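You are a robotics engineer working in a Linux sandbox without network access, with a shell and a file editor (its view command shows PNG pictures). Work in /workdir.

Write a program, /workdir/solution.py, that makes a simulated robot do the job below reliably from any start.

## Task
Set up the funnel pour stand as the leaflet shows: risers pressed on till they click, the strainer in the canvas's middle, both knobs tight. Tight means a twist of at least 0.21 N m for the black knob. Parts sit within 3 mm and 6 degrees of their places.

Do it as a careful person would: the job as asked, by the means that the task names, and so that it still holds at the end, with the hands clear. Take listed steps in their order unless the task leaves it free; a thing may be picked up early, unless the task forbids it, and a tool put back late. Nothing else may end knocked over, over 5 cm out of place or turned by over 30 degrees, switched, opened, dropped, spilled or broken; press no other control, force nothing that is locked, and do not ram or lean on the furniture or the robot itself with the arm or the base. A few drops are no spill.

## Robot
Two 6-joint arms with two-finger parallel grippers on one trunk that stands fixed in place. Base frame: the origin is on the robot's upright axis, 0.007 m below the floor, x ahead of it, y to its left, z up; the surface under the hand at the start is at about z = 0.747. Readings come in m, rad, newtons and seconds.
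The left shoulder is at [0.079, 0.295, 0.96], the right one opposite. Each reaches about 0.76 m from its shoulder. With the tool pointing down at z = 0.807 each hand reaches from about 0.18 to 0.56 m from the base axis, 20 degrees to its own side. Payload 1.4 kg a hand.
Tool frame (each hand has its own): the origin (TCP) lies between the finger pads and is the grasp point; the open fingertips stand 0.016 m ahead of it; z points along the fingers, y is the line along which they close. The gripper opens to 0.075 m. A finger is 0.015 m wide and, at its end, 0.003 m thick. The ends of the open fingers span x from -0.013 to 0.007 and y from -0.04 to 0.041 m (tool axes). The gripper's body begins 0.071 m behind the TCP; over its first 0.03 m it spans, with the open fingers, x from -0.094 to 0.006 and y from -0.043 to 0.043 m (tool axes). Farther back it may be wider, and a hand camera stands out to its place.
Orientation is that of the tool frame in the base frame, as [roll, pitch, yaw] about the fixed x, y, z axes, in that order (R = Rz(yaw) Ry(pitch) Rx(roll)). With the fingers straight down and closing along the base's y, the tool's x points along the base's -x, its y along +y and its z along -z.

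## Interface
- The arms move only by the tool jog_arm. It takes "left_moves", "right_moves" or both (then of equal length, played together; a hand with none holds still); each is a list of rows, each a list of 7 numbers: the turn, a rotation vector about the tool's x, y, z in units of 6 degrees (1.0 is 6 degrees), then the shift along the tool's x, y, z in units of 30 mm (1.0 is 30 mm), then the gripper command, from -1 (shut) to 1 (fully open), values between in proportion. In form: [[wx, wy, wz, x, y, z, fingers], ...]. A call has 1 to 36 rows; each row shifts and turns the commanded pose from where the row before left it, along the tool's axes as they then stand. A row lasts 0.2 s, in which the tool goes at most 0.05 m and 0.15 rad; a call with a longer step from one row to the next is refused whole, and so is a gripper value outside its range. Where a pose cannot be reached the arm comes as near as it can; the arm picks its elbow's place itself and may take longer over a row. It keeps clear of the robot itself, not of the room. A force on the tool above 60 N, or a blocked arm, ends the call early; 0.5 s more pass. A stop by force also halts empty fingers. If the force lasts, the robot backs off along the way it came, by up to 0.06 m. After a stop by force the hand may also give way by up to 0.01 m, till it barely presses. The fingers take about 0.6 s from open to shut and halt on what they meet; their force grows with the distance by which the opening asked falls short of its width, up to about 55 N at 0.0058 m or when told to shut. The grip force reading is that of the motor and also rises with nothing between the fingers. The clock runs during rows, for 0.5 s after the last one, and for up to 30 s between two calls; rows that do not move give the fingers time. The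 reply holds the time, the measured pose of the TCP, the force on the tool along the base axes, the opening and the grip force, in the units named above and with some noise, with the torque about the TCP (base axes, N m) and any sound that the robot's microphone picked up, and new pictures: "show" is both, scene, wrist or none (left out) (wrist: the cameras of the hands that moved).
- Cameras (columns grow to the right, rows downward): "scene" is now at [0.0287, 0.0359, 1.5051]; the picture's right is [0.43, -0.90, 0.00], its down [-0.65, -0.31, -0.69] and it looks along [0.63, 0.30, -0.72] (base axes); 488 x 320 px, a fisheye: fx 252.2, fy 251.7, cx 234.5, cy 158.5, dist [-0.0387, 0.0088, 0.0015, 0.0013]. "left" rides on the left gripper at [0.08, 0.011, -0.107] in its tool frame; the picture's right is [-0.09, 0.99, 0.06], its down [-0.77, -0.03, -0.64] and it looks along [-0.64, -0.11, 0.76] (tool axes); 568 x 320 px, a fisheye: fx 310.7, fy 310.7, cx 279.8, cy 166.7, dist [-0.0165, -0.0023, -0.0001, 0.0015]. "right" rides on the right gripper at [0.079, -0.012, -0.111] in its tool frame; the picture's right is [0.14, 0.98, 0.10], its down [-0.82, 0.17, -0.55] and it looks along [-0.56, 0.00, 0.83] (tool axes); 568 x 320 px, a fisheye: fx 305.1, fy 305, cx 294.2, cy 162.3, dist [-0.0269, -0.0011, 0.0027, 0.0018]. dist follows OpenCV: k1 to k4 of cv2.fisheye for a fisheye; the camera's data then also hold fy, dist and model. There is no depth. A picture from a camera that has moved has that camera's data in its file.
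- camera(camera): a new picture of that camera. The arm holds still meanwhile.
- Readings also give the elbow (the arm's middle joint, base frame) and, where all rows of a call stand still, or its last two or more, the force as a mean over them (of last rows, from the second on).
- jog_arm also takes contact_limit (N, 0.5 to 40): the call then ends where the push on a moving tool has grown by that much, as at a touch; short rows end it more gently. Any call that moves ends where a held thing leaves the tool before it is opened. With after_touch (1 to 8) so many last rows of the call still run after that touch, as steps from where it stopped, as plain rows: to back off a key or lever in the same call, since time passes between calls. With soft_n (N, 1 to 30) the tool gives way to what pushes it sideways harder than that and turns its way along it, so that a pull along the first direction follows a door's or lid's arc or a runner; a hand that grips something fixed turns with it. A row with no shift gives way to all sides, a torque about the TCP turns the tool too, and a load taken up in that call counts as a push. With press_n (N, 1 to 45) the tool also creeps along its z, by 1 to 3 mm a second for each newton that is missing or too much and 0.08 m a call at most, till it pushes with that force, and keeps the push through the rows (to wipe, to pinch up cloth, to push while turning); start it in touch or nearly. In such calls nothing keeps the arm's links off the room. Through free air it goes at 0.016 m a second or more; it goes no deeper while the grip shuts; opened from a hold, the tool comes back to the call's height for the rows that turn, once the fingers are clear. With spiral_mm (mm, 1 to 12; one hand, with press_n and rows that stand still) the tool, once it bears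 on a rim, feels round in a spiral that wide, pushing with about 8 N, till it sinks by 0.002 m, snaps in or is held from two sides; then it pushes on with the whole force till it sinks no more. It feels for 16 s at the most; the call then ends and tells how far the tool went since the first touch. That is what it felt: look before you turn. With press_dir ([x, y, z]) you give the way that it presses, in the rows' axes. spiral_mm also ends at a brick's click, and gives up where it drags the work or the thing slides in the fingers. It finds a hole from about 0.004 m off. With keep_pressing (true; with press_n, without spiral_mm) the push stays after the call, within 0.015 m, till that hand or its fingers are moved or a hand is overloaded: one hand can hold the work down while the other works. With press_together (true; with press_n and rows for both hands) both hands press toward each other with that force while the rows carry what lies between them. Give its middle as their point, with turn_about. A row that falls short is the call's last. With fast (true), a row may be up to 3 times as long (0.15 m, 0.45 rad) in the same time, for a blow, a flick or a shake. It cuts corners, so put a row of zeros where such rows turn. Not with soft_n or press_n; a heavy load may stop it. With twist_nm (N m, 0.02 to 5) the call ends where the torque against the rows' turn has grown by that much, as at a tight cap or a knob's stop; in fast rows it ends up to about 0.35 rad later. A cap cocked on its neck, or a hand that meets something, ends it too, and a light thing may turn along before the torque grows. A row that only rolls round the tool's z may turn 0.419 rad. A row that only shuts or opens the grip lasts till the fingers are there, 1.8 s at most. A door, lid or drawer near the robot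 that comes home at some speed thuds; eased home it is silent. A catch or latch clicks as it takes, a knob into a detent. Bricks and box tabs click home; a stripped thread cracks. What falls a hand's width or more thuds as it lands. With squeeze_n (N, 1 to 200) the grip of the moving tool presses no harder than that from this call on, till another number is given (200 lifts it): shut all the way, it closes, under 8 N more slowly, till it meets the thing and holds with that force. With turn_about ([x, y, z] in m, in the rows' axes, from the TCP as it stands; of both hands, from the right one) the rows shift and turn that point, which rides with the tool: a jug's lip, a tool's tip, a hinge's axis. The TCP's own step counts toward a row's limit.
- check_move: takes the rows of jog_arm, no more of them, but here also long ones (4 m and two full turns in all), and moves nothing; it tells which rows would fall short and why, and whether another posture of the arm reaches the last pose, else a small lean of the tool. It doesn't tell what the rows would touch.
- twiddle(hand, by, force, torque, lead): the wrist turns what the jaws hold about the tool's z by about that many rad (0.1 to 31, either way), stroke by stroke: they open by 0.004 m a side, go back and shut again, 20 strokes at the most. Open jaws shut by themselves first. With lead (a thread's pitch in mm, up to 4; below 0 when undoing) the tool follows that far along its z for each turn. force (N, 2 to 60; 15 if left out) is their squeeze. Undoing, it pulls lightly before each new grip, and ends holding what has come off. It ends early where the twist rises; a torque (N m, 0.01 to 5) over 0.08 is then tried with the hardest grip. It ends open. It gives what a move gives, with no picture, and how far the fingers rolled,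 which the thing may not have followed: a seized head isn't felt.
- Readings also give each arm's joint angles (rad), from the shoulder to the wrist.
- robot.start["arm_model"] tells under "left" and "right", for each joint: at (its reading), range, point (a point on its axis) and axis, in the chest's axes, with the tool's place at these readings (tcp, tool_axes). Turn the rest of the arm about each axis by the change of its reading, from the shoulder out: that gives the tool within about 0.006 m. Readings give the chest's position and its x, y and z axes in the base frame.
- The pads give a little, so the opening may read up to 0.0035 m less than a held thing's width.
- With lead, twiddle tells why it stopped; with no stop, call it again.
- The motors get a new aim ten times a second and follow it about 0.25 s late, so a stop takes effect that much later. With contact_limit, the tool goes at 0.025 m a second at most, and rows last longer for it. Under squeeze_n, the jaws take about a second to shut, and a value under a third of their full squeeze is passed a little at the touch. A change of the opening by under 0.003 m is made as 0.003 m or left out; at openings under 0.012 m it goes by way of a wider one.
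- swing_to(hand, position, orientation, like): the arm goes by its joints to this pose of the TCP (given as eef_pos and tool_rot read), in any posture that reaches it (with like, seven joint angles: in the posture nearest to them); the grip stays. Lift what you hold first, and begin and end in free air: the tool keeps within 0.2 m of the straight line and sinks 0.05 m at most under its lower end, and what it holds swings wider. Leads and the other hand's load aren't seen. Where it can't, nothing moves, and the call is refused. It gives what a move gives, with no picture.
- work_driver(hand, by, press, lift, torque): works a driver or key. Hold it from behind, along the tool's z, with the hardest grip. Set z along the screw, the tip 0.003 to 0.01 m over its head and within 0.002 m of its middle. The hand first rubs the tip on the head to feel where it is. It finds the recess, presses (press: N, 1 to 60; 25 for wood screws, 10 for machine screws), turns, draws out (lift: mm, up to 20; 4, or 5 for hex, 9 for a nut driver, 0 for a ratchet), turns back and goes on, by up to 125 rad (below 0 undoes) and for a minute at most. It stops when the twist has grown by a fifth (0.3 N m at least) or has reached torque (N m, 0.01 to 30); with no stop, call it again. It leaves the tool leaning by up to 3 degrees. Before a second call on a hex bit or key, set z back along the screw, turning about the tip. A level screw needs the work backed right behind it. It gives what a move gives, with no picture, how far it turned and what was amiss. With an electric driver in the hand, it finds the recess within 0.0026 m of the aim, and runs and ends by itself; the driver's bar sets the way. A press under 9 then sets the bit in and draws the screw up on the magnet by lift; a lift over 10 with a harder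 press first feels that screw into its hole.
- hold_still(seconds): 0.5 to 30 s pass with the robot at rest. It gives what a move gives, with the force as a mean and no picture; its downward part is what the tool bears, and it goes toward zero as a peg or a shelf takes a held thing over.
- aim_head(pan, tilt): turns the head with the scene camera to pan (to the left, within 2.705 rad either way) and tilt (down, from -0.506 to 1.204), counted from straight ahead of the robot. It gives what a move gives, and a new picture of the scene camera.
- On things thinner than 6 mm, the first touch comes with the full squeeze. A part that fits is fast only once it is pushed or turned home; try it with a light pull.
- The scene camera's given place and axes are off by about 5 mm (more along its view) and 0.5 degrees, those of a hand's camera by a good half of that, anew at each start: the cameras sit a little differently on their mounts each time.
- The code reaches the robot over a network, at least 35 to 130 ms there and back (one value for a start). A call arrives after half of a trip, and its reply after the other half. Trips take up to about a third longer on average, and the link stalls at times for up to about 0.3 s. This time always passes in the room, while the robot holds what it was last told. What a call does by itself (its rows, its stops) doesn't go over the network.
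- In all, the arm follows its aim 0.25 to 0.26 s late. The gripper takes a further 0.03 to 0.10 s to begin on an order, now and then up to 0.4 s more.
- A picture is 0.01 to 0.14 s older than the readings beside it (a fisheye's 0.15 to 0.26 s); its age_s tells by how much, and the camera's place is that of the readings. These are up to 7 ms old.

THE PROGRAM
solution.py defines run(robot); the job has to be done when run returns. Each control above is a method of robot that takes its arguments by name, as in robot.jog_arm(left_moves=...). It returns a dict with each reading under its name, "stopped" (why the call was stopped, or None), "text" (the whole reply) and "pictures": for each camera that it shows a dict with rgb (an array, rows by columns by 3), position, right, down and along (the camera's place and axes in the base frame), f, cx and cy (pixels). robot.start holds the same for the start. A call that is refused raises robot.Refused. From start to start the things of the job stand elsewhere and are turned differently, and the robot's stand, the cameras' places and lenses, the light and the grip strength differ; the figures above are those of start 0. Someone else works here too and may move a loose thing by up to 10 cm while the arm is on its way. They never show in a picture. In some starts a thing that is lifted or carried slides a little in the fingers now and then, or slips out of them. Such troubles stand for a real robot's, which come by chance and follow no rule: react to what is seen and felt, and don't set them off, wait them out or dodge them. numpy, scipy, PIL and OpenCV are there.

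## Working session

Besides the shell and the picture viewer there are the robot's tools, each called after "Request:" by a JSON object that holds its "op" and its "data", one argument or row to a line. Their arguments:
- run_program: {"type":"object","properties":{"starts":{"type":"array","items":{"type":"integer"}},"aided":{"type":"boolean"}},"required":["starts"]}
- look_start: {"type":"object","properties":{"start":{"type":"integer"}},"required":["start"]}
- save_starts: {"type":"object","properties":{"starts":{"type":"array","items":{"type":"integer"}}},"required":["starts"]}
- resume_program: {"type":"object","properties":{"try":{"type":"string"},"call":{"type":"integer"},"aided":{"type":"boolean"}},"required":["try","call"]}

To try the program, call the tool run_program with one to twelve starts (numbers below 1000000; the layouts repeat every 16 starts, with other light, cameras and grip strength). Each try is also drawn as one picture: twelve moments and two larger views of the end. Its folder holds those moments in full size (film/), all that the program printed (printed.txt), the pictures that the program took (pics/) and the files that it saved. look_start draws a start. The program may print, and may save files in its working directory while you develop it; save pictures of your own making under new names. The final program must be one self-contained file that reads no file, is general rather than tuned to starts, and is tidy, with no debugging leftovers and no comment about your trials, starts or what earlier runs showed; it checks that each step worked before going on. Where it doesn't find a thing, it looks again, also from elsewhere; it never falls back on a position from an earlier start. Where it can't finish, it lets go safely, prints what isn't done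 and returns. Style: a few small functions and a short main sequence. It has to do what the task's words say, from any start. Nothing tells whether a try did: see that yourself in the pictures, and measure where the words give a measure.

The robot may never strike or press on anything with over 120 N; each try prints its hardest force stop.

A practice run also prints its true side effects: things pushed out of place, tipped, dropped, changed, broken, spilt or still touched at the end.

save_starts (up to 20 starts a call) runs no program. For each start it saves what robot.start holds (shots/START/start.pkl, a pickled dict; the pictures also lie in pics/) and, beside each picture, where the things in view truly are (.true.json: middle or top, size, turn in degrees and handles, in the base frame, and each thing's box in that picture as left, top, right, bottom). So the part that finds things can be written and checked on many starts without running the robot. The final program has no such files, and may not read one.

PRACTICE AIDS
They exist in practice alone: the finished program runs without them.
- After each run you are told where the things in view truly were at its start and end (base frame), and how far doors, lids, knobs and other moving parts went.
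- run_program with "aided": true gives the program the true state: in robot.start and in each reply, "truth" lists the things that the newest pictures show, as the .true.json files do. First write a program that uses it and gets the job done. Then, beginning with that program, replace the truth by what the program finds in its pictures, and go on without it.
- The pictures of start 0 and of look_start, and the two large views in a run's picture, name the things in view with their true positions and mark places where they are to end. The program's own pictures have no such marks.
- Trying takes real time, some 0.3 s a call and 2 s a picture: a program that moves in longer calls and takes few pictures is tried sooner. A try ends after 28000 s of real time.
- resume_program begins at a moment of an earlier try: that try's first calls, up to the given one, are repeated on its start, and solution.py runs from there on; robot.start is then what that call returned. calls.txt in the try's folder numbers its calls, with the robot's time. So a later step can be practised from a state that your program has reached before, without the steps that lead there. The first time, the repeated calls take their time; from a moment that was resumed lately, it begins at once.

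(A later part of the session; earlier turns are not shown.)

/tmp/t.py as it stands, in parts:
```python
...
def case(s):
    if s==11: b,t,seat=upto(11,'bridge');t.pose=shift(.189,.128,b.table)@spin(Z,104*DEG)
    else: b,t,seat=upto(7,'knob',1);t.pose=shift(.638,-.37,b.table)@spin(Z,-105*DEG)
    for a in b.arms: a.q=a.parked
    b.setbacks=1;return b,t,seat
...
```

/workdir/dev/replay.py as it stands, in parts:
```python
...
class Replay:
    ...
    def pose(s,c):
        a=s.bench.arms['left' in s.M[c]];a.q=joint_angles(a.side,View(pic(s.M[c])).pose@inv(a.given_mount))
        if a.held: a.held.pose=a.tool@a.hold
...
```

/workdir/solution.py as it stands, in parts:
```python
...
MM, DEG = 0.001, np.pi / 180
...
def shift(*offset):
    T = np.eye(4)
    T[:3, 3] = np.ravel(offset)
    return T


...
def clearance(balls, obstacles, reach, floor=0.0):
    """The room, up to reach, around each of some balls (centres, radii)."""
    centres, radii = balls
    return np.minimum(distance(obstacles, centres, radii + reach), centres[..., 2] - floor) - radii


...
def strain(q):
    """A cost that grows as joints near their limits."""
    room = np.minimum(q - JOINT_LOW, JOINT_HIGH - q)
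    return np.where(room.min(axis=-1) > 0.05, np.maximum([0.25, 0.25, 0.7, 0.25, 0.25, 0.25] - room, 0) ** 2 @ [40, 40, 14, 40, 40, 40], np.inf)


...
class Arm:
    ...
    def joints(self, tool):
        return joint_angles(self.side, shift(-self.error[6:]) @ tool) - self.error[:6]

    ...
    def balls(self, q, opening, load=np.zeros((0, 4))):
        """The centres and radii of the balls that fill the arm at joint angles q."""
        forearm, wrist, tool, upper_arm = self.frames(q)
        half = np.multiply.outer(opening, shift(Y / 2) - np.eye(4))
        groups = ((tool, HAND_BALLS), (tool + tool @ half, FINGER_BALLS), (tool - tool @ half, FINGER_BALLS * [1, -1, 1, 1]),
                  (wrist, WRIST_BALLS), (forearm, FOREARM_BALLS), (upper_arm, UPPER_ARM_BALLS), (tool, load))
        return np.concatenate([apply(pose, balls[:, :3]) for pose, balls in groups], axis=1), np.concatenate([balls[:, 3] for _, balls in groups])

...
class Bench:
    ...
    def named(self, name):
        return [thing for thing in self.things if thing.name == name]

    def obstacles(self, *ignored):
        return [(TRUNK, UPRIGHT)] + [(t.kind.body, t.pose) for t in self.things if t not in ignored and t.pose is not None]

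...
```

```bash
cd /workdir && sed -n 965,1400p solution.py
```

```text
def survey(bench, things):
    """Finds things with the head's camera."""
    bench.use(None)
    views = {y: bench.look_down(y) for y in (0.25, -0.25)}
    for thing in things:
        x, depth = (0.78, 0.15) if thing.kind is LEAFLET else (0.49, 0.32)
        found = [(*bench.search(view, thing, (x, y), (depth, 0.32)), view) for y, view in views.items()]
        _, pose, view = max(found, key=lambda entry: entry[0])
        if thing is bench.pan:
            stripe = np.linspace((-0.05, -0.093, 0.018), (0.05, -0.093, 0.018), 9)
            pose = max(pose, pose @ spin(Z, np.pi), key=lambda p: tint(view.sample(view.rgb, view.project(apply(p, stripe))))[:, 0].mean())
        bench.move(thing, pose)
    return views


def survey_stand(bench):
    """Looks with the head whether the stand has been moved, and if so, where to."""
    bench.use(None)
    last, shape = shift(*bench.pan.pose[:2, 3], bench.table) @ heading(bench.pan.pose), bench.stand(PAN_RIM)
    view = bench.look_down(last[1, 3])
    view.others = bench.cover(*bench.placed)
    guesses = [pose for _, pose in sweep(view, shape, last @ spin(Z, np.arange(-45, 46, 3) * DEG), (0.12, 0.12), lambda points: 1 + 0 * points[..., 0])]
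    pose, score = best_of(track(view, shape, guess, RESTING, 6) for guess in (last, *guesses))
    moved = score > FOUND and norm(gap(last, pose) * [1, 1, 0, 0, 0, 0.15]) > 0.012
    bench.move(bench.pan, shift(*pose[:2, 3], bench.table) @ heading(pose) if moved else last)
    return moved


def review(bench, view, thing):
    """Brings the poses of a thing's loose neighbours up to date."""
    for other in bench.things:
        if other.pose is not None and not other.placed and other is not thing and other.kind is not TRESTLE:
            if other.kind.body.distance(apply(inv(other.pose), thing.centre[None]))[0] < 0.1 + thing.kind.shape.radius / 2:
                if other.kind is LEAFLET:
                    view.others = bench.cover(other)
                    pose, score = track(view, LEAFLET.shape, other.pose, RESTING[:5] + [0.02], 20, (0.015, 0.015, 0, 0, 0, 0))
                elif view.shows(other.centre[None]).all():
                    score, pose = bench.search(view, other, other.centre, [0.06 if other.kind is FUNNEL else 0.025] * 2)
                else:
                    continue
                if score > FOUND + 0.05:
                    other.pose, other.seen = pose, True


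def hunt(bench, thing, choice):
    """Looks the table and the stand over with the hands' cameras, in patches that overlap, and takes what is most like the thing."""
    last, best = bench.pan.centre if thing.pose is None else thing.centre, 0.0
    patches = [(np.array([x, bench.pan.centre[1] + y, bench.table]), 0.17) for x in (0.32, 0.48, 0.64) for y in (-0.42, -0.22, 0, 0.28)]
    for spot, span in sorted([*patches, (bench.pan.centre, 0.1)], key=lambda patch: norm(patch[0] - last)):
        score, pose = bench.search(bench.look_at(spot, 0.32, choice), thing, spot, (span, span))
        if score > best:
            best, thing.pose = max((best, thing.pose), (score - 0.05 * (norm(pose[:3, 3] - last) > 0.15), pose), key=lambda found: found[0])
        if best > SURE:
            break


def locate(bench, thing, rounds=3, sure=SURE):
    """Finds a loose thing from close by; where it is gone, looks for it all over. Tells whether it is found."""
    for attempt in range(rounds):
        if attempt or thing.pose is None:
            hunt(bench, thing, max(attempt - 1, 0))
        for choice in range(3):
            before = thing.centre
            view = bench.look_at(before, 0.23 + 0.4 * thing.kind.shape.radius, choice)
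            review(bench, view, thing)
            score, pose = bench.search(view, thing, before, (0.025, 0.025))
            if score < SURE:
                score, pose = max((score, pose), bench.search(view, thing, before, (0.12, 0.12)), key=lambda found: found[0])
            confirmed = choice and score > FOUND - 0.04 and norm(apply(pose, thing.kind.shape.centre) - before) < 6 * MM
            if score > FOUND or confirmed:
                thing.pose = pose
                if norm(thing.centre - before) < 0.035 and (score > sure - 0.03 * choice or attempt or confirmed and thing.kind is FUNNEL):
                    return True
            elif choice:
                break
    thing.pose = None
    return False


def sight_pan(bench, view):
    guess, slack = bench.pan.pose, [0.02] * 3 + [0.1] * 3
    rough = best_of(fit([view], PAN.shape, move @ guess, slack, widths=(8, 5, 2.5, 1.3)) for move in slide(view, PAN.shape, guess, 44, 3))
    return fit([view], PAN_DETAIL, rough[0], slack, widths=(3, 2, 1.3))


def calibrate(bench):
    """Finds each arm's joint errors, its camera's seat and the pan's pose from pictures of the pan."""
    first, sightings = bench.pan.pose, []
    spread = np.r_[0.008, 0.008, 0.008, 0.01, np.tile([0.015, 0.015, 0.012, 0.05, 0.03, 0.06, 0.007, 0.007, 0.007], 2)]

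    def misfit(x):
        values = x * spread
        bench.pan.pose = nudged(first, np.r_[values[:3], 0, 0, values[3]])
        bench.arms[0].error, bench.arms[1].error = values[4:13], values[13:]
        return np.concatenate([x] + [weight @ gap(arm.frames(q)[2] @ arm.mount @ seen, bench.pan.pose) for arm, q, seen, weight in sightings])

    x = np.zeros(len(spread))
    for arm in bench.arms:
        choices, cost = bench.use(arm).outlooks(bench.pan.centre, 0.29)
        apart, views = np.full(len(choices), 2.0), []
        while len(views) < 8 and sum(s[0] is arm for s in sightings) < 5:
            goal = choices[np.argmax(apart - 0.3 * cost)]
            apart = np.minimum(apart, norm(choices - goal, axis=1))
            arm.travel(goal)
            view = arm.look()
            pose, score, info = sight_pan(bench, view)
            if score > 0.45:
                noise = 4 * inv(info + np.eye(6)) + np.diag([0.8 * MM] * 3 + [0.3 * DEG] * 3) ** 2
                sightings.append((arm, arm.q, inv(view.pose) @ pose, np.linalg.cholesky(inv(noise)).T))
            view.pose, view.blockers = arm.given_mount, []
            views.append(view)
            seat = fit(views, finger_outline(OPEN), np.eye(4), [0.003] * 3 + [0.004] * 3, widths=(12, 8, 5, 2.5, 1.3))[0]
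            arm.mount = inv(seat) @ arm.given_mount
            x = least_squares(misfit, x).x
            misfit(x)
            bench.table = bench.pan.pose[2, 3]
        if sum(s[0] is arm for s in sightings) < 3:
            return False
    return True


def take_stock(bench):
    """Finds everything, and ties arms and cameras to the pan, which has to lie still meanwhile."""
    for _ in range(4):
        for thing in bench.things:
            thing.pose = None
        survey(bench, bench.things)
        seen = bench.pan.pose
        if calibrate(bench):
            known = bench.pan.pose
            survey(bench, [bench.pan])
            if norm(gap(seen, bench.pan.pose)[:2]) < 0.012:
                break
    else:
        raise Trouble("the hands' cameras don't find the drip pan")
    bench.head_error = shift(gap(seen, known)[:3])
    for thing in bench.things:
        thing.pose = bench.head_error @ thing.pose
        thing.pose[2, 3] = bench.table + min(thing.kind.rests, key=lambda rest: abs(rest[2, 2] - thing.pose[2, 2]))[2, 3]
    bench.pan.pose, bench.pan.seen, bench.pan.placed = known, True, True
    for thing in bench.things:
        if not thing.seen and thing.kind.grips is not None:
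            locate(bench, thing, 4)
    for name, kind in ("canvas", REST), ("bridge", TRESTLE):
        part, = bench.named(name)
        if part.pose is None:
            raise Trouble("the %s isn't to be found" % name)
        bench.things.append(Thing("support", kind, WOOD))
        bench.things[-1].pose = part.pose @ inv(part.kind.rests[0])
    sides = ConvexHull([t.centre[:2] for t in bench.things if t.pose is not None]).equations
    spots = np.mgrid[0.2:0.7:0.02, -0.6:0.6:0.02, 1:2].reshape(3, -1).T
    spots = spots[(spots @ sides.T).max(axis=1) < 0] * [1, 1, bench.table]
    bench.top = spots[BRIDGE.shape.distance(apply(inv(part.pose), spots)) > 0.045, :2]


# ---------------------------------------------------------------- choosing how to hold and pass a part

BACK, LIFT = 0.04, 0.04
PASS_COST = 6.0
PINCHES = np.concatenate([spin(Z, yaw * DEG) @ grips([(0, 0, 4)], np.arange(-60, 61, 2.5), depth, (0, -15, 15))
                          for yaw in range(0, 360, 10) for depth in (11, 14)])
RAKES = np.array([spin(Z, yaw * DEG) @ spin(Y, tilt * DEG) @ DOWN @ spin(Z, roll * DEG) @ shift(-0.016 * Z)
                  for yaw in range(-16, 17, 4) for tilt in range(-70, -20, 2) for roll in range(-90, 91, 10)])
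SIGHT_LINE = np.linspace((0.06, 0, -0.11), (0.016, 0, -0.022), 5)  # from the camera to a part, as the hand comes near


def handholds(arm, thing, pose, turns, grips, upright=2.0, sways=()):
    """For each grip on a thing at a pose: the lowest cost over the thing's turns, and that tool pose."""
    tools = pose @ turns[:, None] @ grips
    cost = upright * (1 + tools[..., 2, 2]) + 8 * tools[..., 2, 1] ** 2 + 40 * (1 - turns[:, None, 2, 2])
    cost[(tools[..., 2, 2] > 0.01) | (tools[..., 2, :] @ [-0.04, 0, -0.08, 1] < arm.bench.table + 0.03)] = np.inf
    opening = np.broadcast_to(np.minimum(thing.kind.width(grips) + thing.kind.spare, OPEN), cost.shape)
    swayed = [pose @ (turns @ sway)[:, None] @ grips for sway in sways]
    for moved in tools, tools @ shift(-BACK * Z), shift(LIFT * Z) @ tools, *swayed:
        fine = np.isfinite(cost)
        cost[fine] += arm.effort(moved[fine], opening[fine], thing) * (1 if moved is tools else 0.4)
    fine = np.isfinite(cost)
    cost[fine] += (6 + 3 * arm.bench.setbacks) * (distance(arm.bench.cover(thing), apply(tools[fine], SIGHT_LINE), 0.01).min(axis=1) < 5 * MM)
    return cost.min(axis=0), tools[cost.argmin(axis=0), np.arange(len(grips))]


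def blindness(kind, grips):
    """A cost for grips with which the hand's camera doesn't look down on the upright part's foot."""
    x, _, z = (apply(inv(grips), kind.foot[None])[:, 0] - [0.08, 0, -0.11]).T
    aside = np.maximum(abs(np.arctan2(-x, z) - 35 * DEG) - 15 * DEG, 0)
    flat = np.maximum(np.arccos(grips[:, 2, :3] @ [0.57, 0, -0.82]) - 42 * DEG, 0)
    return np.where(aside < 12 * DEG, 50 * aside ** 2 + 25 * flat ** 3, np.inf)


def misuse(kind, grips):
    """Costs of grips for fitting a part and for setting it down. A knob is screwed on by its flats, but these cling to a slanting pad."""
    by_flats = kind.width(grips) < 0.031
    return (np.where(by_flats, 0, np.inf), 15 * (by_flats & (grips[:, 2, 0] < -0.57))) if kind is KNOB else (0, 0)


def awkwardness(bench, thing):
    if thing.pose is None:
        return np.inf
    return min(handholds(arm, thing, thing.pose, thing.kind.spins, thing.kind.grips)[0].min() for arm in bench.arms)


def pinches(bench, thing):
    """The handiest of all fingertip grips on a thing, for when no proper grip reaches it."""
    places = apply(thing.pose, np.outer([0.012, 0.065, 0.115], Z)) if thing.kind is POST else [thing.centre]
    tips = np.concatenate([inv(thing.pose) @ shift(place) @ PINCHES for place in places])
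    tips = tips[thing.kind.width(tips) < thing.kind.width(tips).min() + 0.012]
    cost = np.minimum(*(handholds(arm, thing, thing.pose, UPRIGHT[None], tips)[0] for arm in bench.arms))
    return tips[np.argsort(cost)[:min(5, (cost < 35).sum())]]


def overreach(thing):
    """By how much a thing lies beyond where a steep hand gets to."""
    return norm(abs(thing.centre[:2]) - [0.06, 0.3]) - 0.665


def too_far(bench, thing):
    """Tells whether a thing lies too far out to be gripped. The flat knob is best taken with a steep hand."""
    if thing.kind is KNOB and overreach(thing) > 0 and not bench.setbacks:
        return True
    return thing.centre[0] > 0.45 and awkwardness(bench, thing) > 45 and not len(pinches(bench, thing))


def free_spots(bench, thing):
    """Resting poses for a thing on clear parts of the table, well apart."""
    shape, spots = thing.kind.shape, np.insert(bench.top, 2, bench.table + 0.01, axis=1)
    worth = distance(bench.obstacles(thing), spots, shape.radius + 0.05) - 0.1 * abs(spots[:, 0] - 0.4) - 0.03 * abs(spots[:, 1])
    ways = [spin(Z, yaw * DEG) @ rest for rest in thing.kind.steady for yaw in range(0, 30 if rest is UPRIGHT else 360, 30)]
    poses = []
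    for _ in range(12):
        spot = spots[worth.argmax()] - 0.01 * Z
        worth[norm(spots - spot, axis=1) < 0.07] = -np.inf
        poses += [shift(spot) @ way for way in ways]
    poses = np.reshape(poses, (-1, 4, 4))
    return poses[distance(bench.obstacles(thing), apply(poses, shape.points[::5]), 0.02).min(axis=1) > 0.016]


def plan(bench, thing, goal):
    """The first leg of the easiest way to the goal: arm, grip, the tool's pose for it, the thing's next pose and whether that is the goal."""
    def both(poses, turns, **options):
        found = [handholds(arm, thing, pose, turns, grips, **options) for pose in poses for arm in bench.arms]
        return [np.reshape(x, (len(poses), 2, *x[0].shape)) for x in zip(*found)]

    kind, holder = thing.kind, bench.holder
    extra = [inv(holder.hold)] if holder else pinches(bench, thing) if thing.badly_held else []
    off_trestle = kind is BRIDGE and thing.pose[2, 3] < bench.table + 7 * MM
    grips = np.array([*(shift(3.5 * MM * off_trestle * Z) @ kind.grips), *extra])
    (take,), (grasps,) = both(thing.pose[None], kind.spins)
    take += bench.setbacks * np.random.default_rng(bench.setbacks).random(take.shape)  # a retry takes another grip
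    if holder:
        take[:], take[bench.arms.index(holder), norm((grips - grips[-1]) * [1, 1, 1, 15], axis=(1, 2)) < 0.07] = np.inf, 0
    put, tools = both(goal[None], kind.spins, upright=60.0 if kind is RISER else 2.0, sways=kind.sways)
    unfit, clinging = misuse(kind, grips)
    put += blindness(kind, grips) + unfit
    if thing.badly_held and len(kind.steady):
        put[..., len(kind.grips):] = np.inf
    spots = free_spots(bench, thing)
    if (take + put).min() > take.min() + put.min() + PASS_COST and len(spots):
        retake, (drop, drop_tools) = both(spots, kind.spins)[0], both(spots, kind.drops)
        retake[..., len(kind.grips):] = np.inf
        tools = np.concatenate([tools, drop_tools])
        for _ in range(3):
            onward = (retake + put.min(axis=0)).min(axis=(1, 2), keepdims=True)
            put = np.concatenate([put[:1], drop + clinging + onward + PASS_COST])
    spot, arm, grip = np.unravel_index((take + put).argmin(), put.shape)
    if not np.isfinite((take + put).min()):
        raise Trouble("no hand can bring the %s to its place" % thing.name)
    return bench.arms[arm], grips[grip], grasps[arm, grip], tools[spot, arm, grip] @ inv(grips[grip]), spot == 0


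# ---------------------------------------------------------------- taking, carrying and letting go

TOO_LOW, TOO_WIDE = 8 * MM, 15 * MM  # a part that sinks so far below its seat, or so far beside it, has missed it
STANDING = [0.01, 0.01, 0.004, 0.008, 0.008, 0.03]  # how far the stand may differ from where it was last seen


def refit(arm, thing, reach):
    def behind_cover(sink):
        view.others = [(shape, shift(-sink * Z) @ pose) for shape, pose in arm.bench.cover(thing)]
        return track(view, thing.kind.shape, thing.pose, RESTING, reach)

    view = arm.look()
    pose, score = behind_cover(0)
    if score < FOUND:  # what stands in front may hide less than it is thought to
        pose, score = best_of([(pose, score), behind_cover(0.016)])
    if score < FOUND - 0.025 * min(arm.bench.setbacks + (reach < 20), 3):
        raise Trouble("the %s isn't where it was seen" % thing.name)
    thing.pose = stud_first(view, thing, pose)
    if thing.pose is not pose:
        raise Trouble("the post lies the other way round")
    return view


def feel_table(arm, thing, approach, view):
    """Touches the table beside a thing, and moves the thing's pose along the line of sight onto that level."""
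    shape = thing.kind.shape
    arm.touch(thing.pose @ approach, 0.02)
    rise = finger_outline(arm.opening).bottom(arm.tool) - shape.bottom(thing.pose)
    sight = view.pose[:3, 3] - thing.centre
    thing.pose = fit([view], shape, shift(rise * sight / sight[2]) @ thing.pose, np.multiply(RESTING, [1, 1, 0.1, 0.5, 0.5, 1]))[0]


def pick(arm, thing, grip, grasp):
    """Closes in on a thing by sight, grips it and lifts it."""
    kind, bottom = thing.kind, thing.kind.shape.bottom(thing.pose)
    thing.pose, thing.perched = nearest(thing.pose @ kind.turns, grasp @ inv(grip)), False
    approach, arm.opening = inv(thing.pose) @ grasp, min(kind.width(grip) + kind.spare, OPEN)
    arm.bench.use(arm).travel(arm.joints(grasp @ shift(-BACK * Z)), thing)
    for reach, steps in (40, (0.034, 0.028)), (12, (0.018, 0.01)):
        view = refit(arm, thing, reach)
        for back in steps:
            arm.move(thing.pose @ approach @ shift(-back * Z))
    if finger_outline(arm.opening).bottom(grasp) - 7 * MM < bottom < arm.bench.table + 0.01 and grasp[2, 0] > -0.65 and kind is not BRIDGE:
        feel_table(arm, thing, approach, view)
    arm.settle(thing.pose @ approach)
    miss = gap(UPRIGHT, inv(arm.tool) @ thing.pose @ approach)
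    if norm(miss[:3]) > 0.016:
        raise Trouble("the hand doesn't get to the %s" % thing.name)
    arm.grip(0, kind.squeeze)
    if not (0.01 if thing.badly_held else kind.width(grip) - 0.007) < arm.width < kind.width(grip) + kind.spare - 0.009:
        raise Trouble("the fingers missed the %s" % thing.name)
    arm.held, arm.hold = thing, nudged(UPRIGHT, miss * [1, 0, 1, 0, 1, 0]) @ inv(grip)
    thing.origin = arm.tool @ arm.hold
    arm.move(shift(LIFT * Z) @ thing.pose @ approach)


def rake(bench, thing):
    """Draws a thing that no grip reaches nearer, with the shut fingertips laid over its far edge."""
    def drawn(tools):
        tips = tools @ shift(0.016 * Z)
        tips[..., :3, :3] = turn(0.15 * np.cross(Z, out))[:3, :3] @ tips[..., :3, :3]
        return shift(-stroke * out) @ tips @ shift(-0.016 * Z)

    arm, half = bench.arms[int(thing.centre[1] > 0)], thing.kind.shape.half
    out, stroke = arm.outward(thing.centre), np.clip(overreach(thing) + 0.025, 0.03, 0.045)
    reaches = np.concatenate([frame(out, np.cross(Z, out), Z, k * half[0] * out + 0.8 * half[2] * Z) @ RAKES for k in (1.5, 1.1, 0.5)])
    tools = shift(thing.centre) @ reaches
    stops = tools, shift(0.03 * Z) @ tools, drawn(tools), shift(LIFT * Z) @ drawn(tools)
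    cost = np.repeat([0, 5, 15], len(RAKES)) + 5 * tools[:, 2, 2] + sum(arm.effort(T, 0, thing) for T in stops)
    best = reaches[cost.argmin()]
    if not np.isfinite(cost.min()):
        raise Trouble("no hand reaches the %s" % thing.name)
    arm.opening = 0.03
    bench.use(arm).travel(arm.joints(shift(thing.centre + 0.03 * Z) @ best), thing)
    refit(arm, thing, 40)
    arm.grip(0, 10)
    arm.settle(shift(thing.centre + 0.012 * Z) @ best, 2 * NEAR)
    arm.touch(shift(thing.centre) @ best, half[2])
    arm.move(drawn(arm.tool), 0.006)
    arm.move(shift(LIFT * Z) @ arm.tool)
    thing.pose = shift((0.01 - stroke) * out) @ thing.pose


def let_go(arm):
    """Takes the load off the arm, opens a little and draws back."""
    arm.push(arm.q)
    thing, arm.held = arm.held, None
    thing.pose = arm.tool @ arm.hold
    arm.grip(arm.width + 0.014)
    arm.move(arm.tool @ shift(-BACK * Z))


def set_down(arm, pose):
    arm.bench.use(arm).travel(arm.joints(shift(LIFT * Z) @ pose @ inv(arm.hold)))
    arm.look()
    arm.move(shift(0.012 * Z) @ pose @ inv(arm.hold))
    arm.touch(pose @ inv(arm.hold), 0.02)
    let_go(arm)


def find_stand(bench, view, wide):
    """The pan's pose in a hand's picture, going by all that is placed on it, and a score."""
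    last, view.others = bench.pan.pose, bench.cover(*bench.placed)
    level = shift(*last[:2, 3], bench.table if wide else last[2, 3]) @ heading(last)
    pose, score = track(view, bench.stand(), level, STANDING, 12, (0.014 * wide, 0.014 * wide, 0, 0, 0, 0))
    return pose, score


def watch(arm, thing, slant, penalty):
    """Brings the other hand's camera to where it sees a thing past this arm, at about that slant. penalty gives a cost for each line of sight."""
    helper, view, shape, foot = arm.other, arm.other.view, thing.kind.shape, apply(thing.pose, thing.kind.foot)
    q, cost = helper.outlooks(thing.centre - 0.02 * Z, 0.24 + 0.5 * shape.radius, slant, penalty)
    apart = clearance(helper.balls(q, OPEN), arm.body, 0.1).min(axis=1) > 0.06 + 0.015 * (arm.bench.setbacks % 2)
    q, cost = np.vstack([q[apart][:80], helper.parked]), np.r_[cost[apart][:80], 100]
    points = apply(thing.pose, shape.points[::1 + len(shape.points) // 40])
    for i, tool in enumerate(helper.frames(q)[2]):
        view.pose, view.blockers, view.others = tool @ helper.mount, hand_blockers(tool, OPEN) + arm.body, arm.bench.cover(thing)
        cost[i] += 8 * np.average(~view.shows(points), weights=1 / (0.03 + norm(points - foot, axis=1)))
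    helper.opening = OPEN
    helper.travel(q[min(np.argsort(cost)[:8], key=lambda i: cost[i] + 3 * helper.way_to(q[i])[0])])


def watch_held(arm):
    """Has the other hand watch the held part, across the holding hand's line of sight."""
    def penalty(sights):
        alongside, swivel_hidden = (sights @ own) ** 4, np.maximum(0.55 - abs(sights @ arm.tool[:3, 1]), 0) ** 2
        return 8 * alongside * (arm.held.kind is not CANVAS) + 25 * swivel_hidden * (arm.held.kind is POST)

    own = unit(apply(arm.held.pose, arm.held.kind.foot) - apply(arm.tool, arm.mount[:3, 3]))
    watch(arm, arm.held, 0.7, penalty)


def swivelled(hold, angle):
    return shift(0.01 * Z) @ spin(Y, angle) @ shift(-0.01 * Z) @ hold


def find_held(arm, view, swivel):
    """The pose and score of the held part in the other hand's picture; it may have swivelled in the fingers by so many degrees."""
    view.others = arm.bench.cover(arm.held)
    slack = (np.kron(np.eye(2), arm.tool[:3, :3]) * [0.005, 0.005, 0.005, 0.012, 0.03, 0.012]).T
    fits = [(*track(view, arm.held.kind.shape, arm.tool @ swivelled(arm.hold, degrees * DEG), slack, 14), degrees)
            for degrees in range(-swivel, swivel + 1, 3)]
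    return best_of((pose, score - 0.003 * min(abs(degrees), 9)) for pose, score, degrees in fits)


def sight(arm, wide=False):
    """Finds how the held part stands to the stand. One camera leaves the depth open, so both hands' lines of sight are crossed.

    Tells whether the other hand saw the part."""
    def cross_in(view, pan, part, doubt):
        place, eye = apply(inv(pan), np.array([apply(part, kind.foot), view.pose[:3, 3]]))
        places.append(place)
        weights.append(inv(np.eye(3) + 50 * np.outer(unit(place - eye), unit(place - eye)) + pan[:3, :3].T @ doubt @ pan[:3, :3]))
        foot = np.linalg.solve(sum(weights), sum(w @ p for w, p in zip(weights, places)))
        bench.move(bench.pan, shift(apply(arm.tool @ arm.hold, kind.foot)) @ bearing @ shift(-foot))

    bench, kind, axes, places, weights = arm.bench, arm.held.kind, arm.tool[:3, :3], [], []
    view = arm.other.look()
    pan, found = find_stand(bench, view, wide)
    part, score = find_held(arm, view, kind.swivel)
    if score < FOUND < found:
        swung = find_held(arm, view, 5 * kind.swivel)
        part, score = swung if swung[1] > SURE else (part, score)
    if min(found, score) > FOUND:
        arm.hold = swivelled(arm.hold, rotvec(heading(pan) @ inv(pan) @ part @ inv(arm.held.pose)) @ axes[:, 1])
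```

```bash
cd /workdir && sed -n 1400,1825p solution.py
```

```text
        arm.hold = swivelled(arm.hold, rotvec(heading(pan) @ inv(pan) @ part @ inv(arm.held.pose)) @ axes[:, 1])
        bearing = heading(arm.tool @ arm.hold @ inv(part) @ pan)
        cross_in(view, pan, part, 0 * axes)
    crossed, slip = bool(places), gap(arm.hold, inv(arm.tool) @ part) * [1, 0, 1, 0, 0, 0]
    view = arm.look(nudged(arm.hold, slip)) if crossed and norm(slip) > 0.01 else arm.look()
    pan, found = find_stand(bench, view, wide and not crossed)
    if found > FOUND:
        bearing = bearing if crossed else heading(pan)
        cross_in(view, pan, arm.held.pose, (kind is CANVAS) * axes * [30, 0, 30] @ axes.T)
    if not places:
        raise Trouble("the stand isn't where it was seen")
    return crossed


def over(arm, seat, height=0.0):
    """The tool's pose that has the held part at a height over a seat on the stand."""
    return arm.bench.pan.pose @ shift(height * Z) @ seat @ inv(arm.hold)


def off_seat(arm, seat):
    foot = shift(arm.held.kind.foot)
    return gap(seat @ foot, inv(arm.bench.pan.pose) @ arm.tool @ arm.hold @ foot)


def line_up(arm, seat, height):
    """Brings the held part to a height over its seat, steering by sight."""
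    arm.travel(arm.joints(over(arm, seat, height + 0.015)))
    watch_held(arm)
    for attempt in range(5):
        sight(arm, attempt == 0)
        miss = off_seat(arm, seat)
        if attempt and norm(miss[:2]) < 0.002 + attempt * MM and miss[2] < height + 0.008:
            return
        arm.settle(over(arm, seat, height), NEAR * [1.5, 1.5, 2, 0.7, 0.7, 1])
    raise Trouble("the %s doesn't get over its place" % arm.held.name)


def tap(arm, seat, offset=(0, 0, 0)):
    """Lowers the held part toward its seat. Returns the height at which it bears."""
    arm.touch(shift(offset) @ over(arm, seat), TOO_LOW)
    return off_seat(arm, seat)[2]


def is_seated(bench, thing, seat):
    """Looks whether a part that was let go sits in its place; if it sits close by, notes where."""
    seat = nearest(seat @ thing.kind.turns, inv(bench.pan.pose) @ thing.pose)
    shape, thing.pose, thing.placed = thing.kind.detail, bench.pan.pose @ seat, False
    for choice in range(3):
        view = bench.look_at(thing.centre, 0.18 + 0.7 * shape.radius, choice)
        pan, found = find_stand(bench, view, True)
        if found < FOUND:
            continue
        bench.move(bench.pan, pan)
        view.others, place = bench.cover(thing), pan @ seat
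        exact = fit([view], shape, place, [0.4 * MM] * 3 + [0.003] * 3, widths=(2, 1.3))[1]
        pose, score = track(view, shape, place, [0.01, 0.01, 0.002, 0.02, 0.02, 0.002 if thing.kind.sides == ROUND else 0.1], 20)
        worst = norm(apply(pose, shape.corners) - apply(place, shape.corners), axis=1).max()
        if score > FOUND and (norm(gap(place, pose)[:2]) > 1.8 * MM if thing.kind is STRAINER else worst > 6 * MM and score > exact + 0.1):
            thing.pose, thing.perched = pose, True
            return False
        if score > FOUND:
            return True
    return False


# ---------------------------------------------------------------- the leaflet's steps

TAPS = MM * np.vstack([np.zeros((2, 3)), ring(1.7, 0, sides=6)[[0, 3, 5, 2, 4, 1]], ring(3.2, 0, sides=8)[np.arange(8) * 3 % 8]])
CANVAS_SEAT, STUD_TIP, PITCH = 38.5 * MM, 6 * MM, 1.25 * MM
NOTCH, TIGHT = np.pi / 16, 0.29  # a knob is turned notch by notch (rad) till its twist has grown by so much (N m)


def feel_in(arm, seat, rim, taps=TAPS):
    """Lowers the held part onto its seat; as long as it stays up on the rim, lifts it and tries again close by.

    It passes the rim on the shoulder's own arc, which it keeps to however that joint jerks."""
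    for count, offset in enumerate(taps):
        mouth, arc = shift(offset) @ over(arm, seat, rim), arm.levers(arm.q, apply(arm.hold, arm.held.kind.foot))[1, :3]
        arm.settle(shift(7 * MM * arc / arc[2]) @ mouth, NEAR * [1, 1, 1.3, 1.5, 1.5, 1])
        if arm.touch(mouth, 2 * MM, arc / arc[2]) < -2 * MM and (tap(arm, seat, offset) > 0.25 * rim or arm.held.kind is FUNNEL):
            sight(arm)
        *aside, height = off_seat(arm, seat)[:3]
        if norm(aside) < TOO_WIDE and -TOO_LOW < height < min(0.6 * rim, 0.01 + 0.004 * count) or arm.bench.clicked:
            return
        arm.move(shift((0.008 + max(rim - height, 0)) * Z) @ arm.tool)
        sight(arm)
    raise Trouble("the %s doesn't go in" % arm.held.name)


def take_by_nub(arm, pose):
    """Moves the fingers up a riser that stands on its peg, till their tips bear on its shoulder."""
    arm.grip(0.044)
    arm.hold = shift(np.array([3, 0, 16]) * MM - apply(arm.hold, 0.03 * Z)) @ arm.hold
    tool = pose @ inv(arm.hold)
    arm.settle(shift(0.01 * Z) @ tool, NEAR * [1.5, 1.5, 1.3, 1, 1, 3])
    arm.grip(0.022)
    arm.touch(tool, 0.01)
    arm.grip(0)


def press_riser(arm, seat):
    """Sets the riser on its peg and pushes ever harder till it clicks. For more than the pads would bear, it is taken by its nub."""
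    bench = arm.bench
    try:
        line_up(arm, seat, 0.018)
        feel_in(arm, seat, 0.0097)
    except Trouble:
        if not bench.clicked:
            raise
    pose = bench.use(arm).held.pose
    for attempt, forces in enumerate([(6, 12, 20, 28), (14, 28, 34, 40, 45, 50), (28, 40, 45, 50, 54)]):
        if attempt:
            take_by_nub(arm, pose)
        base = arm.q
        for force in *forces, 0:
            with suppress(Trouble):  # a hard push may be reported as a blocked arm
                arm.push(base, force * (not bench.clicked))
            if bench.clicked:
                return


def lay_canvas(arm, seat):
    """The hand can't lie flat so low. It hooks the far side behind the risers' nubs, sinks with an ever looser grip and draws the fingers off."""
    def tilted(tilt, pull=0.0):
        return nearest(shift(CANVAS_SEAT * Z) @ CANVAS.turns, seat) @ shift((0.055 - pull) * X) @ spin(Y, tilt) @ shift(-0.052 * X)

    def ease(goal, pace, wider=0.0):
        if arm.width > 0.008:
            with suppress(Trouble):  # the canvas is meant to leave the fingers
                if wider:
                    arm.grip(arm.width + wider, 3)
                arm.move(goal, pace)

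    dip, last = angle(seat[:3, 2], Z), 8 * DEG
    line_up(arm, tilted(dip), 0.016)
    arm.settle(over(arm, tilted(dip)), 1.5 * NEAR)
    arm.grip(0, 3)
    start, (hooked, drawn, free) = arm.tool, (over(arm, tilted(last, pull) @ prised(dip - last), -0.003) for pull in (0.01, 0.02, 0.05))
    for part in 0.33, 0.67, 1:
        ease(nudged(start, part * gap(start, hooked)), 0.005)
    for _ in range(3):
        if arm.tool[2, 3] > hooked[2, 3] + 6 * MM:
            ease(hooked, 0.005, 3 * MM)
    ease(drawn, 0.005)
    ease(free, 0.005, 4 * MM)
    arm.hold = inv(arm.tool) @ arm.bench.pan.pose @ tilted(0, 0.003)


def stand_strainer(arm, seat):
    line_up(arm, seat, 0.009)
    for attempt in range(6):
        arm.settle(over(arm, seat, 4 * MM))
        arm.settle(over(arm, seat, 0.5 * MM), NEAR * [1, 1, 0.5, 1, 1, 2])
        sight(arm)
        if norm(off_seat(arm, seat)[:3] * [1, 1, 0.5]) < (1.1 + 0.2 * attempt) * MM:
            return


def stand_post(arm, seat):
    """The post goes in leaning, one corner first; drawn into the socket's corner, it is set upright."""
    def foot(lean, slide, height):
        tipped = shift((0.01 + slide) * corner) @ turn(lean * DEG * unit(np.cross(Z, corner))) @ shift(-0.01 * corner)
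        return over(arm, seat @ tipped, height)

    for reach, corner in zip((3, 4.5, 6, 6), sorted(box(1, 1, 0)[::2], key=lambda corner: -arm.hold[2, :3] @ corner)):
        line_up(arm, seat, 0.036)
        arm.settle(foot(8, -reach * MM, 0.034), NEAR * 1.6)
        height = arm.touch(foot(8, -reach * MM, 0), -0.015)
        for lean, slide, sink in (8, 0, 2), (8, reach, 3), (4, reach, 4), (0, reach - 1, 6), (0, 0, 9):
            arm.move(foot(lean, slide * MM, height - sink * MM), 0.004)
        if tap(arm, seat) < 0.012:
            return
        arm.move(over(arm, seat, 0.045))
    raise Trouble("the post doesn't go in")


def lay_bridge(arm, seat):
    """The end by the hand goes on first. Held loosely, the other end is swung to and fro till it drops on its stud."""
    def swung(rise, swing=0, along=0):
        ends = spin(Z, swing / (2 * SPAN)) @ spin(Y, -rise / (2 * SPAN))
        return seat @ shift(BRIDGE.foot + along * MM * X) @ ends @ shift(-BRIDGE.foot)

    for height in 3 * MM, -MM, MM, -MM:
        line_up(arm, swung(20), 0.024)
        feel_in(arm, swung(20), 0.016)
        sight(arm)
        for alongs, swing in ((0,), 6), ((2, -2), 9):
            arm.settle(over(arm, swung(12), 3 * MM), NEAR * [1, 1, 1, 0.6, 0.6, 0.4])
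            arm.grip(0, 2)
            for along, aside in [*itertools.product(alongs, (0, swing, -swing)), (0, 0)]:
                arm.move(over(arm, swung(0, aside, along), height - abs(along) * MM), 0.003)
            arm.grip(0)
            seen = sight(arm)
            ends = apply(inv(arm.bench.pan.pose @ seat) @ arm.held.pose, np.outer([1, -1], BRIDGE.foot))
            if seen and abs(ends[:, 2]).max() < 0.009:
                return
        arm.move(shift(0.03 * Z) @ arm.tool, 0.005)
    raise Trouble("the bridge doesn't go on")


def takes_bridge_along(arm, seat):
    """Tries the held knob with a light pull: on its thread it lifts the bridge's end."""
    bench, low, (bridge,) = arm.bench, arm.tool, arm.bench.named("bridge")
    view = arm.look()
    view.others = bench.cover(bridge)
    before = track(view, BRIDGE.shape, bridge.pose, [0.005, 0.005, 0.001, 0.008, 0.008, 0.03], 10)[0]
    arm.settle(shift(0.012 * Z) @ low, NEAR * [3, 3, 1.3, 2, 2, 3])
    view = arm.look()
    view.others, rise = bench.cover(bridge), arm.tool[2, 3] - low[2, 3]
    way = bench.pan.pose[:3, 0] * np.sign(seat[0, 3])
    lifted = nudged(before, rise * np.r_[Z / 2, np.cross(way, Z) / (2 * SPAN * MM)])
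    stayed, came = (fit([view], BRIDGE.shape, pose, [0.5 * MM] * 3 + [0.003] * 3, widths=(2.5, 1.3))[1] for pose in (before, lifted))
    return came > stayed or rise < 5 * MM


def stroke_arc(arm, knob, seat):
    """The knob's poses, notch by notch, along the longest stroke that the arm has room for."""
    circle = seat @ spin(Z, -NOTCH * np.arange(48))
    cost = arm.effort(over(arm, circle), 0.055, knob) + strain(arm.joints(over(arm, circle, 0.03)))
    return circle[min((slice(first, first + count + 1) for first in range(0, 32, 2) for count in (4, 8, 12)),
                      key=lambda part: cost[part].max() - 4 * np.log(part.stop - part.start))]


def wind(arm, arc, enough=np.inf):
    """Turns a threaded knob down stroke by stroke, for so many turns or till it is tight; toward the thread's end it feels the twist at each notch.

    The knob is tight when the twist has ended a stroke, and is there again at once in a new grip."""
    knob, higher, twists, stiff = arm.held, 1.5 * MM, arm.held.twists, False
    for _ in range(300 // (len(arc) - 1)):
        level = higher + max(STUD_TIP - MM - PITCH * knob.wound, 0)
        with suppress(Trouble):
            arm.grip(0.055)
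            back = arc[norm(arc - inv(arm.bench.pan.pose) @ knob.pose, axis=(1, 2)).argmin()::-1]
            arm.follow(arm.joints(over(arm, back, level + MM)))
            arm.relax()
            arm.settle(over(arm, arc[0], level), NEAR * [2, 2, 1.2, 2, 2, 3])
            arm.grip(0, KNOB.squeeze)
            if not 0.025 < arm.width < 0.0335:  # the fingers have slid off its top, or have the bridge
                higher = np.clip(higher + 2 * MM * np.sign(arm.width - 0.03), -6 * MM, 8 * MM)
                continue
            notches, retry = 4 if knob.wound < 3.5 else 1, stiff
            for count, path in enumerate(arm.joints(over(arm, arc[1:], level)).reshape(-1, notches, 6)):
                twists.append(arm.follow(path, 0.012)[arm.name + "_moment"][2])
                knob.wound += notches * NOTCH / (2 * np.pi)
                stiff = twists[-1] > np.median(twists) + TIGHT
                if stiff:
                    break
            if stiff and retry and count < 2 or knob.wound > enough:
                return
    let_go(arm)
    raise Failure("a knob doesn't get tight")


def screw_knob(arm, seat):
    """Starts the knob on its thread. The first one is left loose, so that the frame still gives; the second is tightened."""
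    bench, arc = arm.bench, stroke_arc(arm, arm.held, seat)
    for count, offset in enumerate(TAPS[1:]):
        if count % 3 == 0:
            line_up(arm, arc[0], STUD_TIP + 0.008)
        bench.use(arm).settle(shift(offset) @ over(arm, arc[0], STUD_TIP + 5 * MM))
        height = tap(arm, arc[0], offset)
        arm.follow(arm.joints(shift(offset) @ over(arm, arc[1:], height - MM)))
        if takes_bridge_along(arm, seat):
            with suppress(Trouble):
                arm.settle(over(arm, arc[-1], STUD_TIP - MM), 2 * NEAR)
            wind(arm, arc, np.inf if bench.loose_knob else 0.7)
            bench.loose_knob = bench.loose_knob or (arm, arm.held, arm.hold, seat, bench.pan.pose[2, 3])
            return
    raise Trouble("the knob doesn't catch its thread")


def tighten_first_knob(bench):
    """Goes back to the knob that was left loose, with the hand and the hold that started it."""
    arm, knob, hold, seat, level = bench.loose_knob
    bench.move(bench.pan, shift((level - bench.pan.pose[2, 3]) * Z) @ bench.pan.pose)
    arm.hold, arm.opening = hold, 0.055
    arc = stroke_arc(arm, knob, seat)
    bench.use(arm).travel(arm.joints(over(arm, arc[0], 0.035)))
    for reach, height in (40, 0.02), (12, STUD_TIP):
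        view, place = arm.look(), bench.pan.pose @ shift((STUD_TIP - 2 * MM) * Z) @ seat
        view.others = []
        pose, score = track(view, KNOB.shape, place, [0.01, 0.01, 0.0005, 0.01, 0.01, 0.2], reach)
        if score < FOUND:
            raise Trouble("the knob isn't where it was left")
        bench.move(bench.pan, shift(gap(place, pose)[:3]) @ bench.pan.pose)
        arm.settle(over(arm, arc[0], height), 2 * NEAR)
    knob.pose, arm.held = arm.tool @ hold, knob
    wind(arm, arc)
    bench.loose_knob = None
    let_go(arm)
    knob.pose = bench.pan.pose @ seat


def frame_sway(bench, view):
    """By how much the frame's top stands beside the pan's middle line in a picture, and a score."""
    parts, view.others = [thing for thing in bench.placed if thing.kind in (POST, BRIDGE, KNOB)], bench.cover(bench.pan)
    pan, found = track(view, PAN.shape, bench.pan.pose, RESTING, 20)
    shape, view.others = joined([(part.kind.shape, inv(bench.pan.pose) @ part.pose) for part in parts]), bench.cover(*parts)
    slack = (np.kron(np.eye(2), pan[:3, :3]) * [MM, 0.5 * MM, MM, 0.03, 0.01, 0.004]).T
    pose, score = best_of(fit([view], shape, pan @ spin(X, lean), slack, pan)[:2] for lean in (-0.02, 0, 0.02))
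    return apply(inv(pan) @ pose, 0.14 * Z)[1], min(found, score)


def straighten_frame(arm):
    """The frame has play in its sockets. The hand draws it upright by the part that it holds, while the other hand looks along the bridge."""
    bench = arm.bench
    post = min(bench.named("post"), key=lambda post: -arm.side * post.centre[1])
    inward = unit((bench.pan.centre - post.centre)[:2])
    watch(arm, post, 1.2, lambda sights: 20 * (1 - unit(sights[:, :2]) @ inward))
    for _ in range(4):
        arm.push(arm.q)
        sway, score = frame_sway(bench, arm.other.look())
        if score < FOUND or not 0.8 * MM < abs(sway) < 7 * MM:
            return
        arm.settle(shift(-sway.clip(-2 * MM, 2 * MM) * bench.pan.pose[:3, 1]) @ arm.tool, NEAR * [0.7, 0.7, 1, 1, 1, 1])


def hang_funnel(arm, seat):
    line_up(arm, seat, 0.045)
    feel_in(arm, seat, 0.0295, 2.5 * TAPS)
    straighten_frame(arm)


# Each step: the part, its seats in the pan's frame (mm; the orange stripe is at -y) and how it goes on.
STEPS = [("riser", box(PEG, PEG, (PAN_FLOOR, PAN_FLOOR))[::2], press_riser),
         ("canvas", [(0, 0, 38.5)], lay_canvas),
         ("strainer", [(0, 0, 55.5)], stand_strainer),
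         ("post", [(SPAN, 0, PAN_FLOOR), (-SPAN, 0, PAN_FLOOR)], stand_post),
         ("bridge", [(0, 0, 134.5)], lay_bridge),
         ("knob", [(SPAN, 0, 144.5), (-SPAN, 0, 144.5)], screw_knob),
         ("purple funnel", [(-56, 0, 115)], hang_funnel),
         ("white funnel", [(0, 0, 115)], hang_funnel),
         ("teal funnel", [(56, 0, 115)], hang_funnel)]


# ---------------------------------------------------------------- the job

def bring(bench, thing, seat):
    """Gets a thing into a hand that can take it to its seat. Returns that arm and the seat, turned to suit it."""
    for passes in range(10):
        if not bench.holder:
            if not (thing.perched or locate(bench, thing, sure=FOUND if passes else SURE)):
                raise Trouble("the %s isn't to be found" % thing.name)
            thing.badly_held = awkwardness(bench, thing) > 20
            if too_far(bench, thing):
                rake(bench, thing)
                continue
            arm, grip, grasp, _, _ = plan(bench, thing, bench.pan.pose @ seat)
            pick(arm, thing, grip, grasp)
        bench.holder.look()
        arm, _, _, pose, last = plan(bench, thing, bench.pan.pose @ seat)
        if last:
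            return arm, inv(bench.pan.pose) @ pose
        set_down(arm, pose)
    raise Trouble("no good hold on the %s" % thing.name)


def recover(bench, put_back):
    """After a setback: gets the hands clear and finds the stand anew."""
    for arm in bench.arms:
        if not arm.away:
            arm.relax()
            if arm.held and (arm.opening or arm.width < 0.008):
                arm.held.pose, arm.held = arm.tool @ arm.hold, None
            if not (arm.held or arm.opening):
                arm.grip(arm.width + 0.014)
            arm.move(shift(0.03 * Z) @ arm.tool if arm.held else arm.tool @ shift(-BACK * Z))
    if bench.holder and put_back:
        set_down(bench.holder, bench.holder.held.origin)
    survey_stand(bench)


def choose(bench, name, troublesome):
    """The handiest loose part of that name. One that has given trouble is found again and, if there is another, left for later."""
    if troublesome:
        locate(bench, troublesome)
    return min((t for t in bench.named(name) if not t.placed), key=lambda t: (t is troublesome, awkwardness(bench, t)))


def install(bench, name, seat, fasten):
    """Puts a part of that name on a seat, and starts over after each setback."""
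    thing = None
    for bench.setbacks in range(8):
        with suppress(Trouble, bench.robot.Refused):
            if bench.setbacks and not thing.perched:
                recover(bench, bench.setbacks % 2 == 0 and thing.kind is not CANVAS)
            if not (bench.setbacks % 3 or bench.holder or thing and thing.perched):
                thing = choose(bench, name, thing)
            arm, turned = bring(bench, thing, seat)
            bench.clicked = False
            fasten(arm, turned)
            let_go(arm)
            if thing.kind is KNOB or thing.kind is RISER and bench.clicked or is_seated(bench, thing, seat):
                if thing.kind is RISER and not bench.clicked:
                    bench.doubts.append("a riser stands on its peg, but didn't click")
                thing.pose, thing.placed = nearest(bench.pan.pose @ seat @ thing.kind.turns, thing.pose), True
                return
    raise Trouble("the %s isn't in its place" % name)


def finish_knobs(bench):
    for bench.setbacks in range(5):
        with suppress(Trouble, bench.robot.Refused):
            if bench.setbacks:
                recover(bench, False)
            if bench.loose_knob:
                tighten_first_knob(bench)
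            return
    raise Trouble("a knob isn't tight")


def run(robot):
    bench = Bench(robot)
    try:
        take_stock(bench)
        for name, places, fasten in STEPS:
            for place in sorted(np.multiply(places, MM), key=lambda place: -apply(bench.pan.pose, place)[0]):
                install(bench, name, shift(place), fasten)
            finish_knobs(bench)
        print("Not finished: %s." % "; ".join(bench.doubts) if bench.doubts else "The stand is set up.")
    except (Failure, robot.Refused, ValueError) as failure:
        print("Not finished: %s. Not in place: %s." % (failure, ", ".join(t.name for t in bench.things if t.kind.grips is not None and not t.placed)))
        with suppress(Failure, robot.Refused):
            recover(bench, True)
    with suppress(Failure, robot.Refused):
        bench.use(None)
```

```bash
cd /workdir && sed -n 657,693p solution.py && cat > /tmp/t2.py <<'E'
import sys; sys.argv=sys.argv[:1]
exec(open('/tmp/t.py').read())
np.set_printoptions(linewidth=200,suppress=True,precision=1)
b,t,seat=case(11);kind=t.kind;G=shift(3.5*MM*Z)@kind.grips
names=['trunk']+[x.name for x in b.things if x is not t and x.pose is not None]
for a in b.arms:
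  for sp in kind.spins:
    T=t.pose@sp@G;q=a.joints(T);ok=np.isfinite(strain(q))
    if not ok.any(): continue
    print(a.name,np.nonzero(ok)[0]);balls=a.balls(q[ok],.052)
    print(' table',1000*clearance(balls,[],.05,b.table).min(axis=1))
    for n,o in zip(names,b.obstacles(t)):
        c=clearance(balls,[o],.05)
        if c.min()<.01: print(' ',n,1000*c.min(axis=1),c.argmin(axis=1))
print([ (x.name,x.pose[:3,3].round(3)*1000) for x in b.named('support')])
E
python3 /tmp/t2.py; grep -n "isn't to be found" -B3 -A2 src/*.py; grep -n "2.5 \* TAPS\|0.7, penalty\|self.wound, self.twists" src/*.py
```

```text
    @property
    def away(self):
        return abs(self.q - self.parked).max() < 0.2

    def levers(self, q, point=(-0.044, 0, -0.12)):
        """How a point in the tool's frame (by default the hand's middle) shifts and turns with each joint."""
        *moved, still = links(self.side, q + 1e-5 * np.eye(7, 6))[2] @ shift(point)
        return np.array([gap(still, pose) for pose in moved]) / 1e-5

    def drag(self, q):
        """The leads that the joints need against friction and against gravity."""
        lever = self.levers(q)[:, 2]
        load = self.held.kind.weight * self.levers(q, apply(self.hold, self.held.kind.shape.centre))[:, 2] if self.held else 0
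        return FRICTION + LOAD_FRICTION * abs(lever), DROOP * lever + load / STIFFNESS

    def balls(self, q, opening, load=np.zeros((0, 4))):
        """The centres and radii of the balls that fill the arm at joint angles q."""
        forearm, wrist, tool, upper_arm = self.frames(q)
        half = np.multiply.outer(opening, shift(Y / 2) - np.eye(4))
        groups = ((tool, HAND_BALLS), (tool + tool @ half, FINGER_BALLS), (tool - tool @ half, FINGER_BALLS * [1, -1, 1, 1]),
                  (wrist, WRIST_BALLS), (forearm, FOREARM_BALLS), (upper_arm, UPPER_ARM_BALLS), (tool, load))
        return np.concatenate([apply(pose, balls[:, :3]) for pose, balls in groups], axis=1), np.concatenate([balls[:, 3] for _, balls in groups])

    def effort(self, tools, opening, ignore=None, headroom=-BERTH):
        """A cost for each tool pose; infinite where it is out of reach or in something's way."""
        bench, q = self.bench, self.joints(tools)
        cost = strain(q)
        fine = np.isfinite(cost)
        if fine.any():
            balls = self.balls(q[fine], np.broadcast_to(opening, cost.shape)[fine])
            tight = np.maximum(1 - clearance(balls, bench.obstacles(ignore), 0.02, bench.table) / np.minimum(2 * MM + 1.2 * balls[1], 0.02), 0)
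            cost[fine] += np.where(tight.max(axis=1) < 0.96, 4 * tight.max(axis=1) ** 3 + 0.5 * (tight ** 2).sum(axis=1), np.inf)
            cost[fine] += 10 * (1 - clearance(balls, bench.wobbly(ignore), BERTH, bench.table + headroom).min(axis=1) / BERTH) ** 2
        return cost

    def jog(self, aims, openings=None, **options):
        """Sends the commanded pose through these joint angles, one row each."""
right [ 0  1  2  3  4  5  6  7  8  9 11 12 13 14 15 16 17 18 19 20 21 22 23 24 25 26]
 table [ 1.8  2.1  2.4  2.8  3.3  3.9  4.5  4.9  4.3  3.7 -2.2 -1.8 -1.3 -0.8 -2.2 -1.8 -1.3 -0.8 -4.8 -4.4 -4.  -3.4 -4.8 -4.4 -4.  -3.4]
  trunk [-20.3 -23.4 -26.5 -29.2 -32.6 -35.5 -44.5 -47.3 -49.3 -50.9 -37.4 -39.2 -42.7 -47.7  -9.3 -12.7 -18.5 -26.1 -44.7 -46.5 -49.9 -54.8  -0.5  -5.4 -10.6 -15.9] [12 12 12 12 12 12 10 10 10 10 12 12 12 12 12 12 10 10 12 12 12 12 10 10 10 10]
  support [-5.5 -4.6 -3.7 -2.9 -2.1 -1.7 -2.1 -2.5 -2.7 -2.9  0.1 -0.6 -1.2 -1.7 -5.1 -4.5 -3.8 -2.9  0.1 -0.6 -1.2 -1.7 -5.1 -4.5 -3.8 -2.9] [43 43 43 43 43 41 41 41 41 41 41 41 41 41 43 43 43 43 41 41 41 41 43 43 43 43]
left [ 4  5  6  7  8  9 10 11 12 13 14 17 18 19 20 21 22 26]
 table [ 3.3  3.9  4.5  4.9  4.3  3.7  3.3 -2.2 -1.8 -1.3 -0.8 -1.3 -0.8 -4.8 -4.4 -4.  -3.4 -3.4]
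  trunk [-51.1 -49.  -46.9 -47.2 -47.8 -48.6 -46.3 -47.9 -42.5 -39.5 -37.6 -61.6 -59.7 -43.6 -39.3 -36.3 -34.5 -65.5] [54 54 54 13 15 15 15 22 15 54 15 54 54 15 15 15 15 54]
  support [20.4 21.2 24.9 25.2 23.4 19.4 10.2 11.3 13.1 15.8 19.9 21.  23.4  7.7 11.4 15.4 18.  23.8] [31 31 31 24 36 36 40 31 31 31 31 28 28 31 31 31 33 28]
[('support', array([421., 383., 732.])), ('support', array([249., 152., 731.]))]
src/e_bench.py-262-    for name, kind in ("canvas", REST), ("bridge", TRESTLE):
src/e_bench.py-263-        part, = bench.named(name)
src/e_bench.py-264-        if part.pose is None:
src/e_bench.py:265:            raise Trouble("the %s isn't to be found" % name)
src/e_bench.py-266-        bench.things.append(Thing("support", kind, WOOD))
src/e_bench.py-267-        bench.things[-1].pose = part.pose @ inv(part.kind.rests[0])
--
src/i_main.py-7-    for passes in range(10):
src/i_main.py-8-        if not bench.holder:
src/i_main.py-9-            if not (thing.perched or locate(bench, thing, sure=FOUND if passes else SURE)):
src/i_main.py:10:                raise Trouble("the %s isn't to be found" % thing.name)
src/i_main.py-11-            thing.badly_held = awkwardness(bench, thing) > 20
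src/i_main.py-12-            if too_far(bench, thing):
src/e_bench.py:14:        self.wound, self.twists = 0.0, []
src/g_hands.py:140:    watch(arm, arm.held, 0.7, penalty)
src/h_steps.py:273:    feel_in(arm, seat, 0.0295, 2.5 * TAPS)
```

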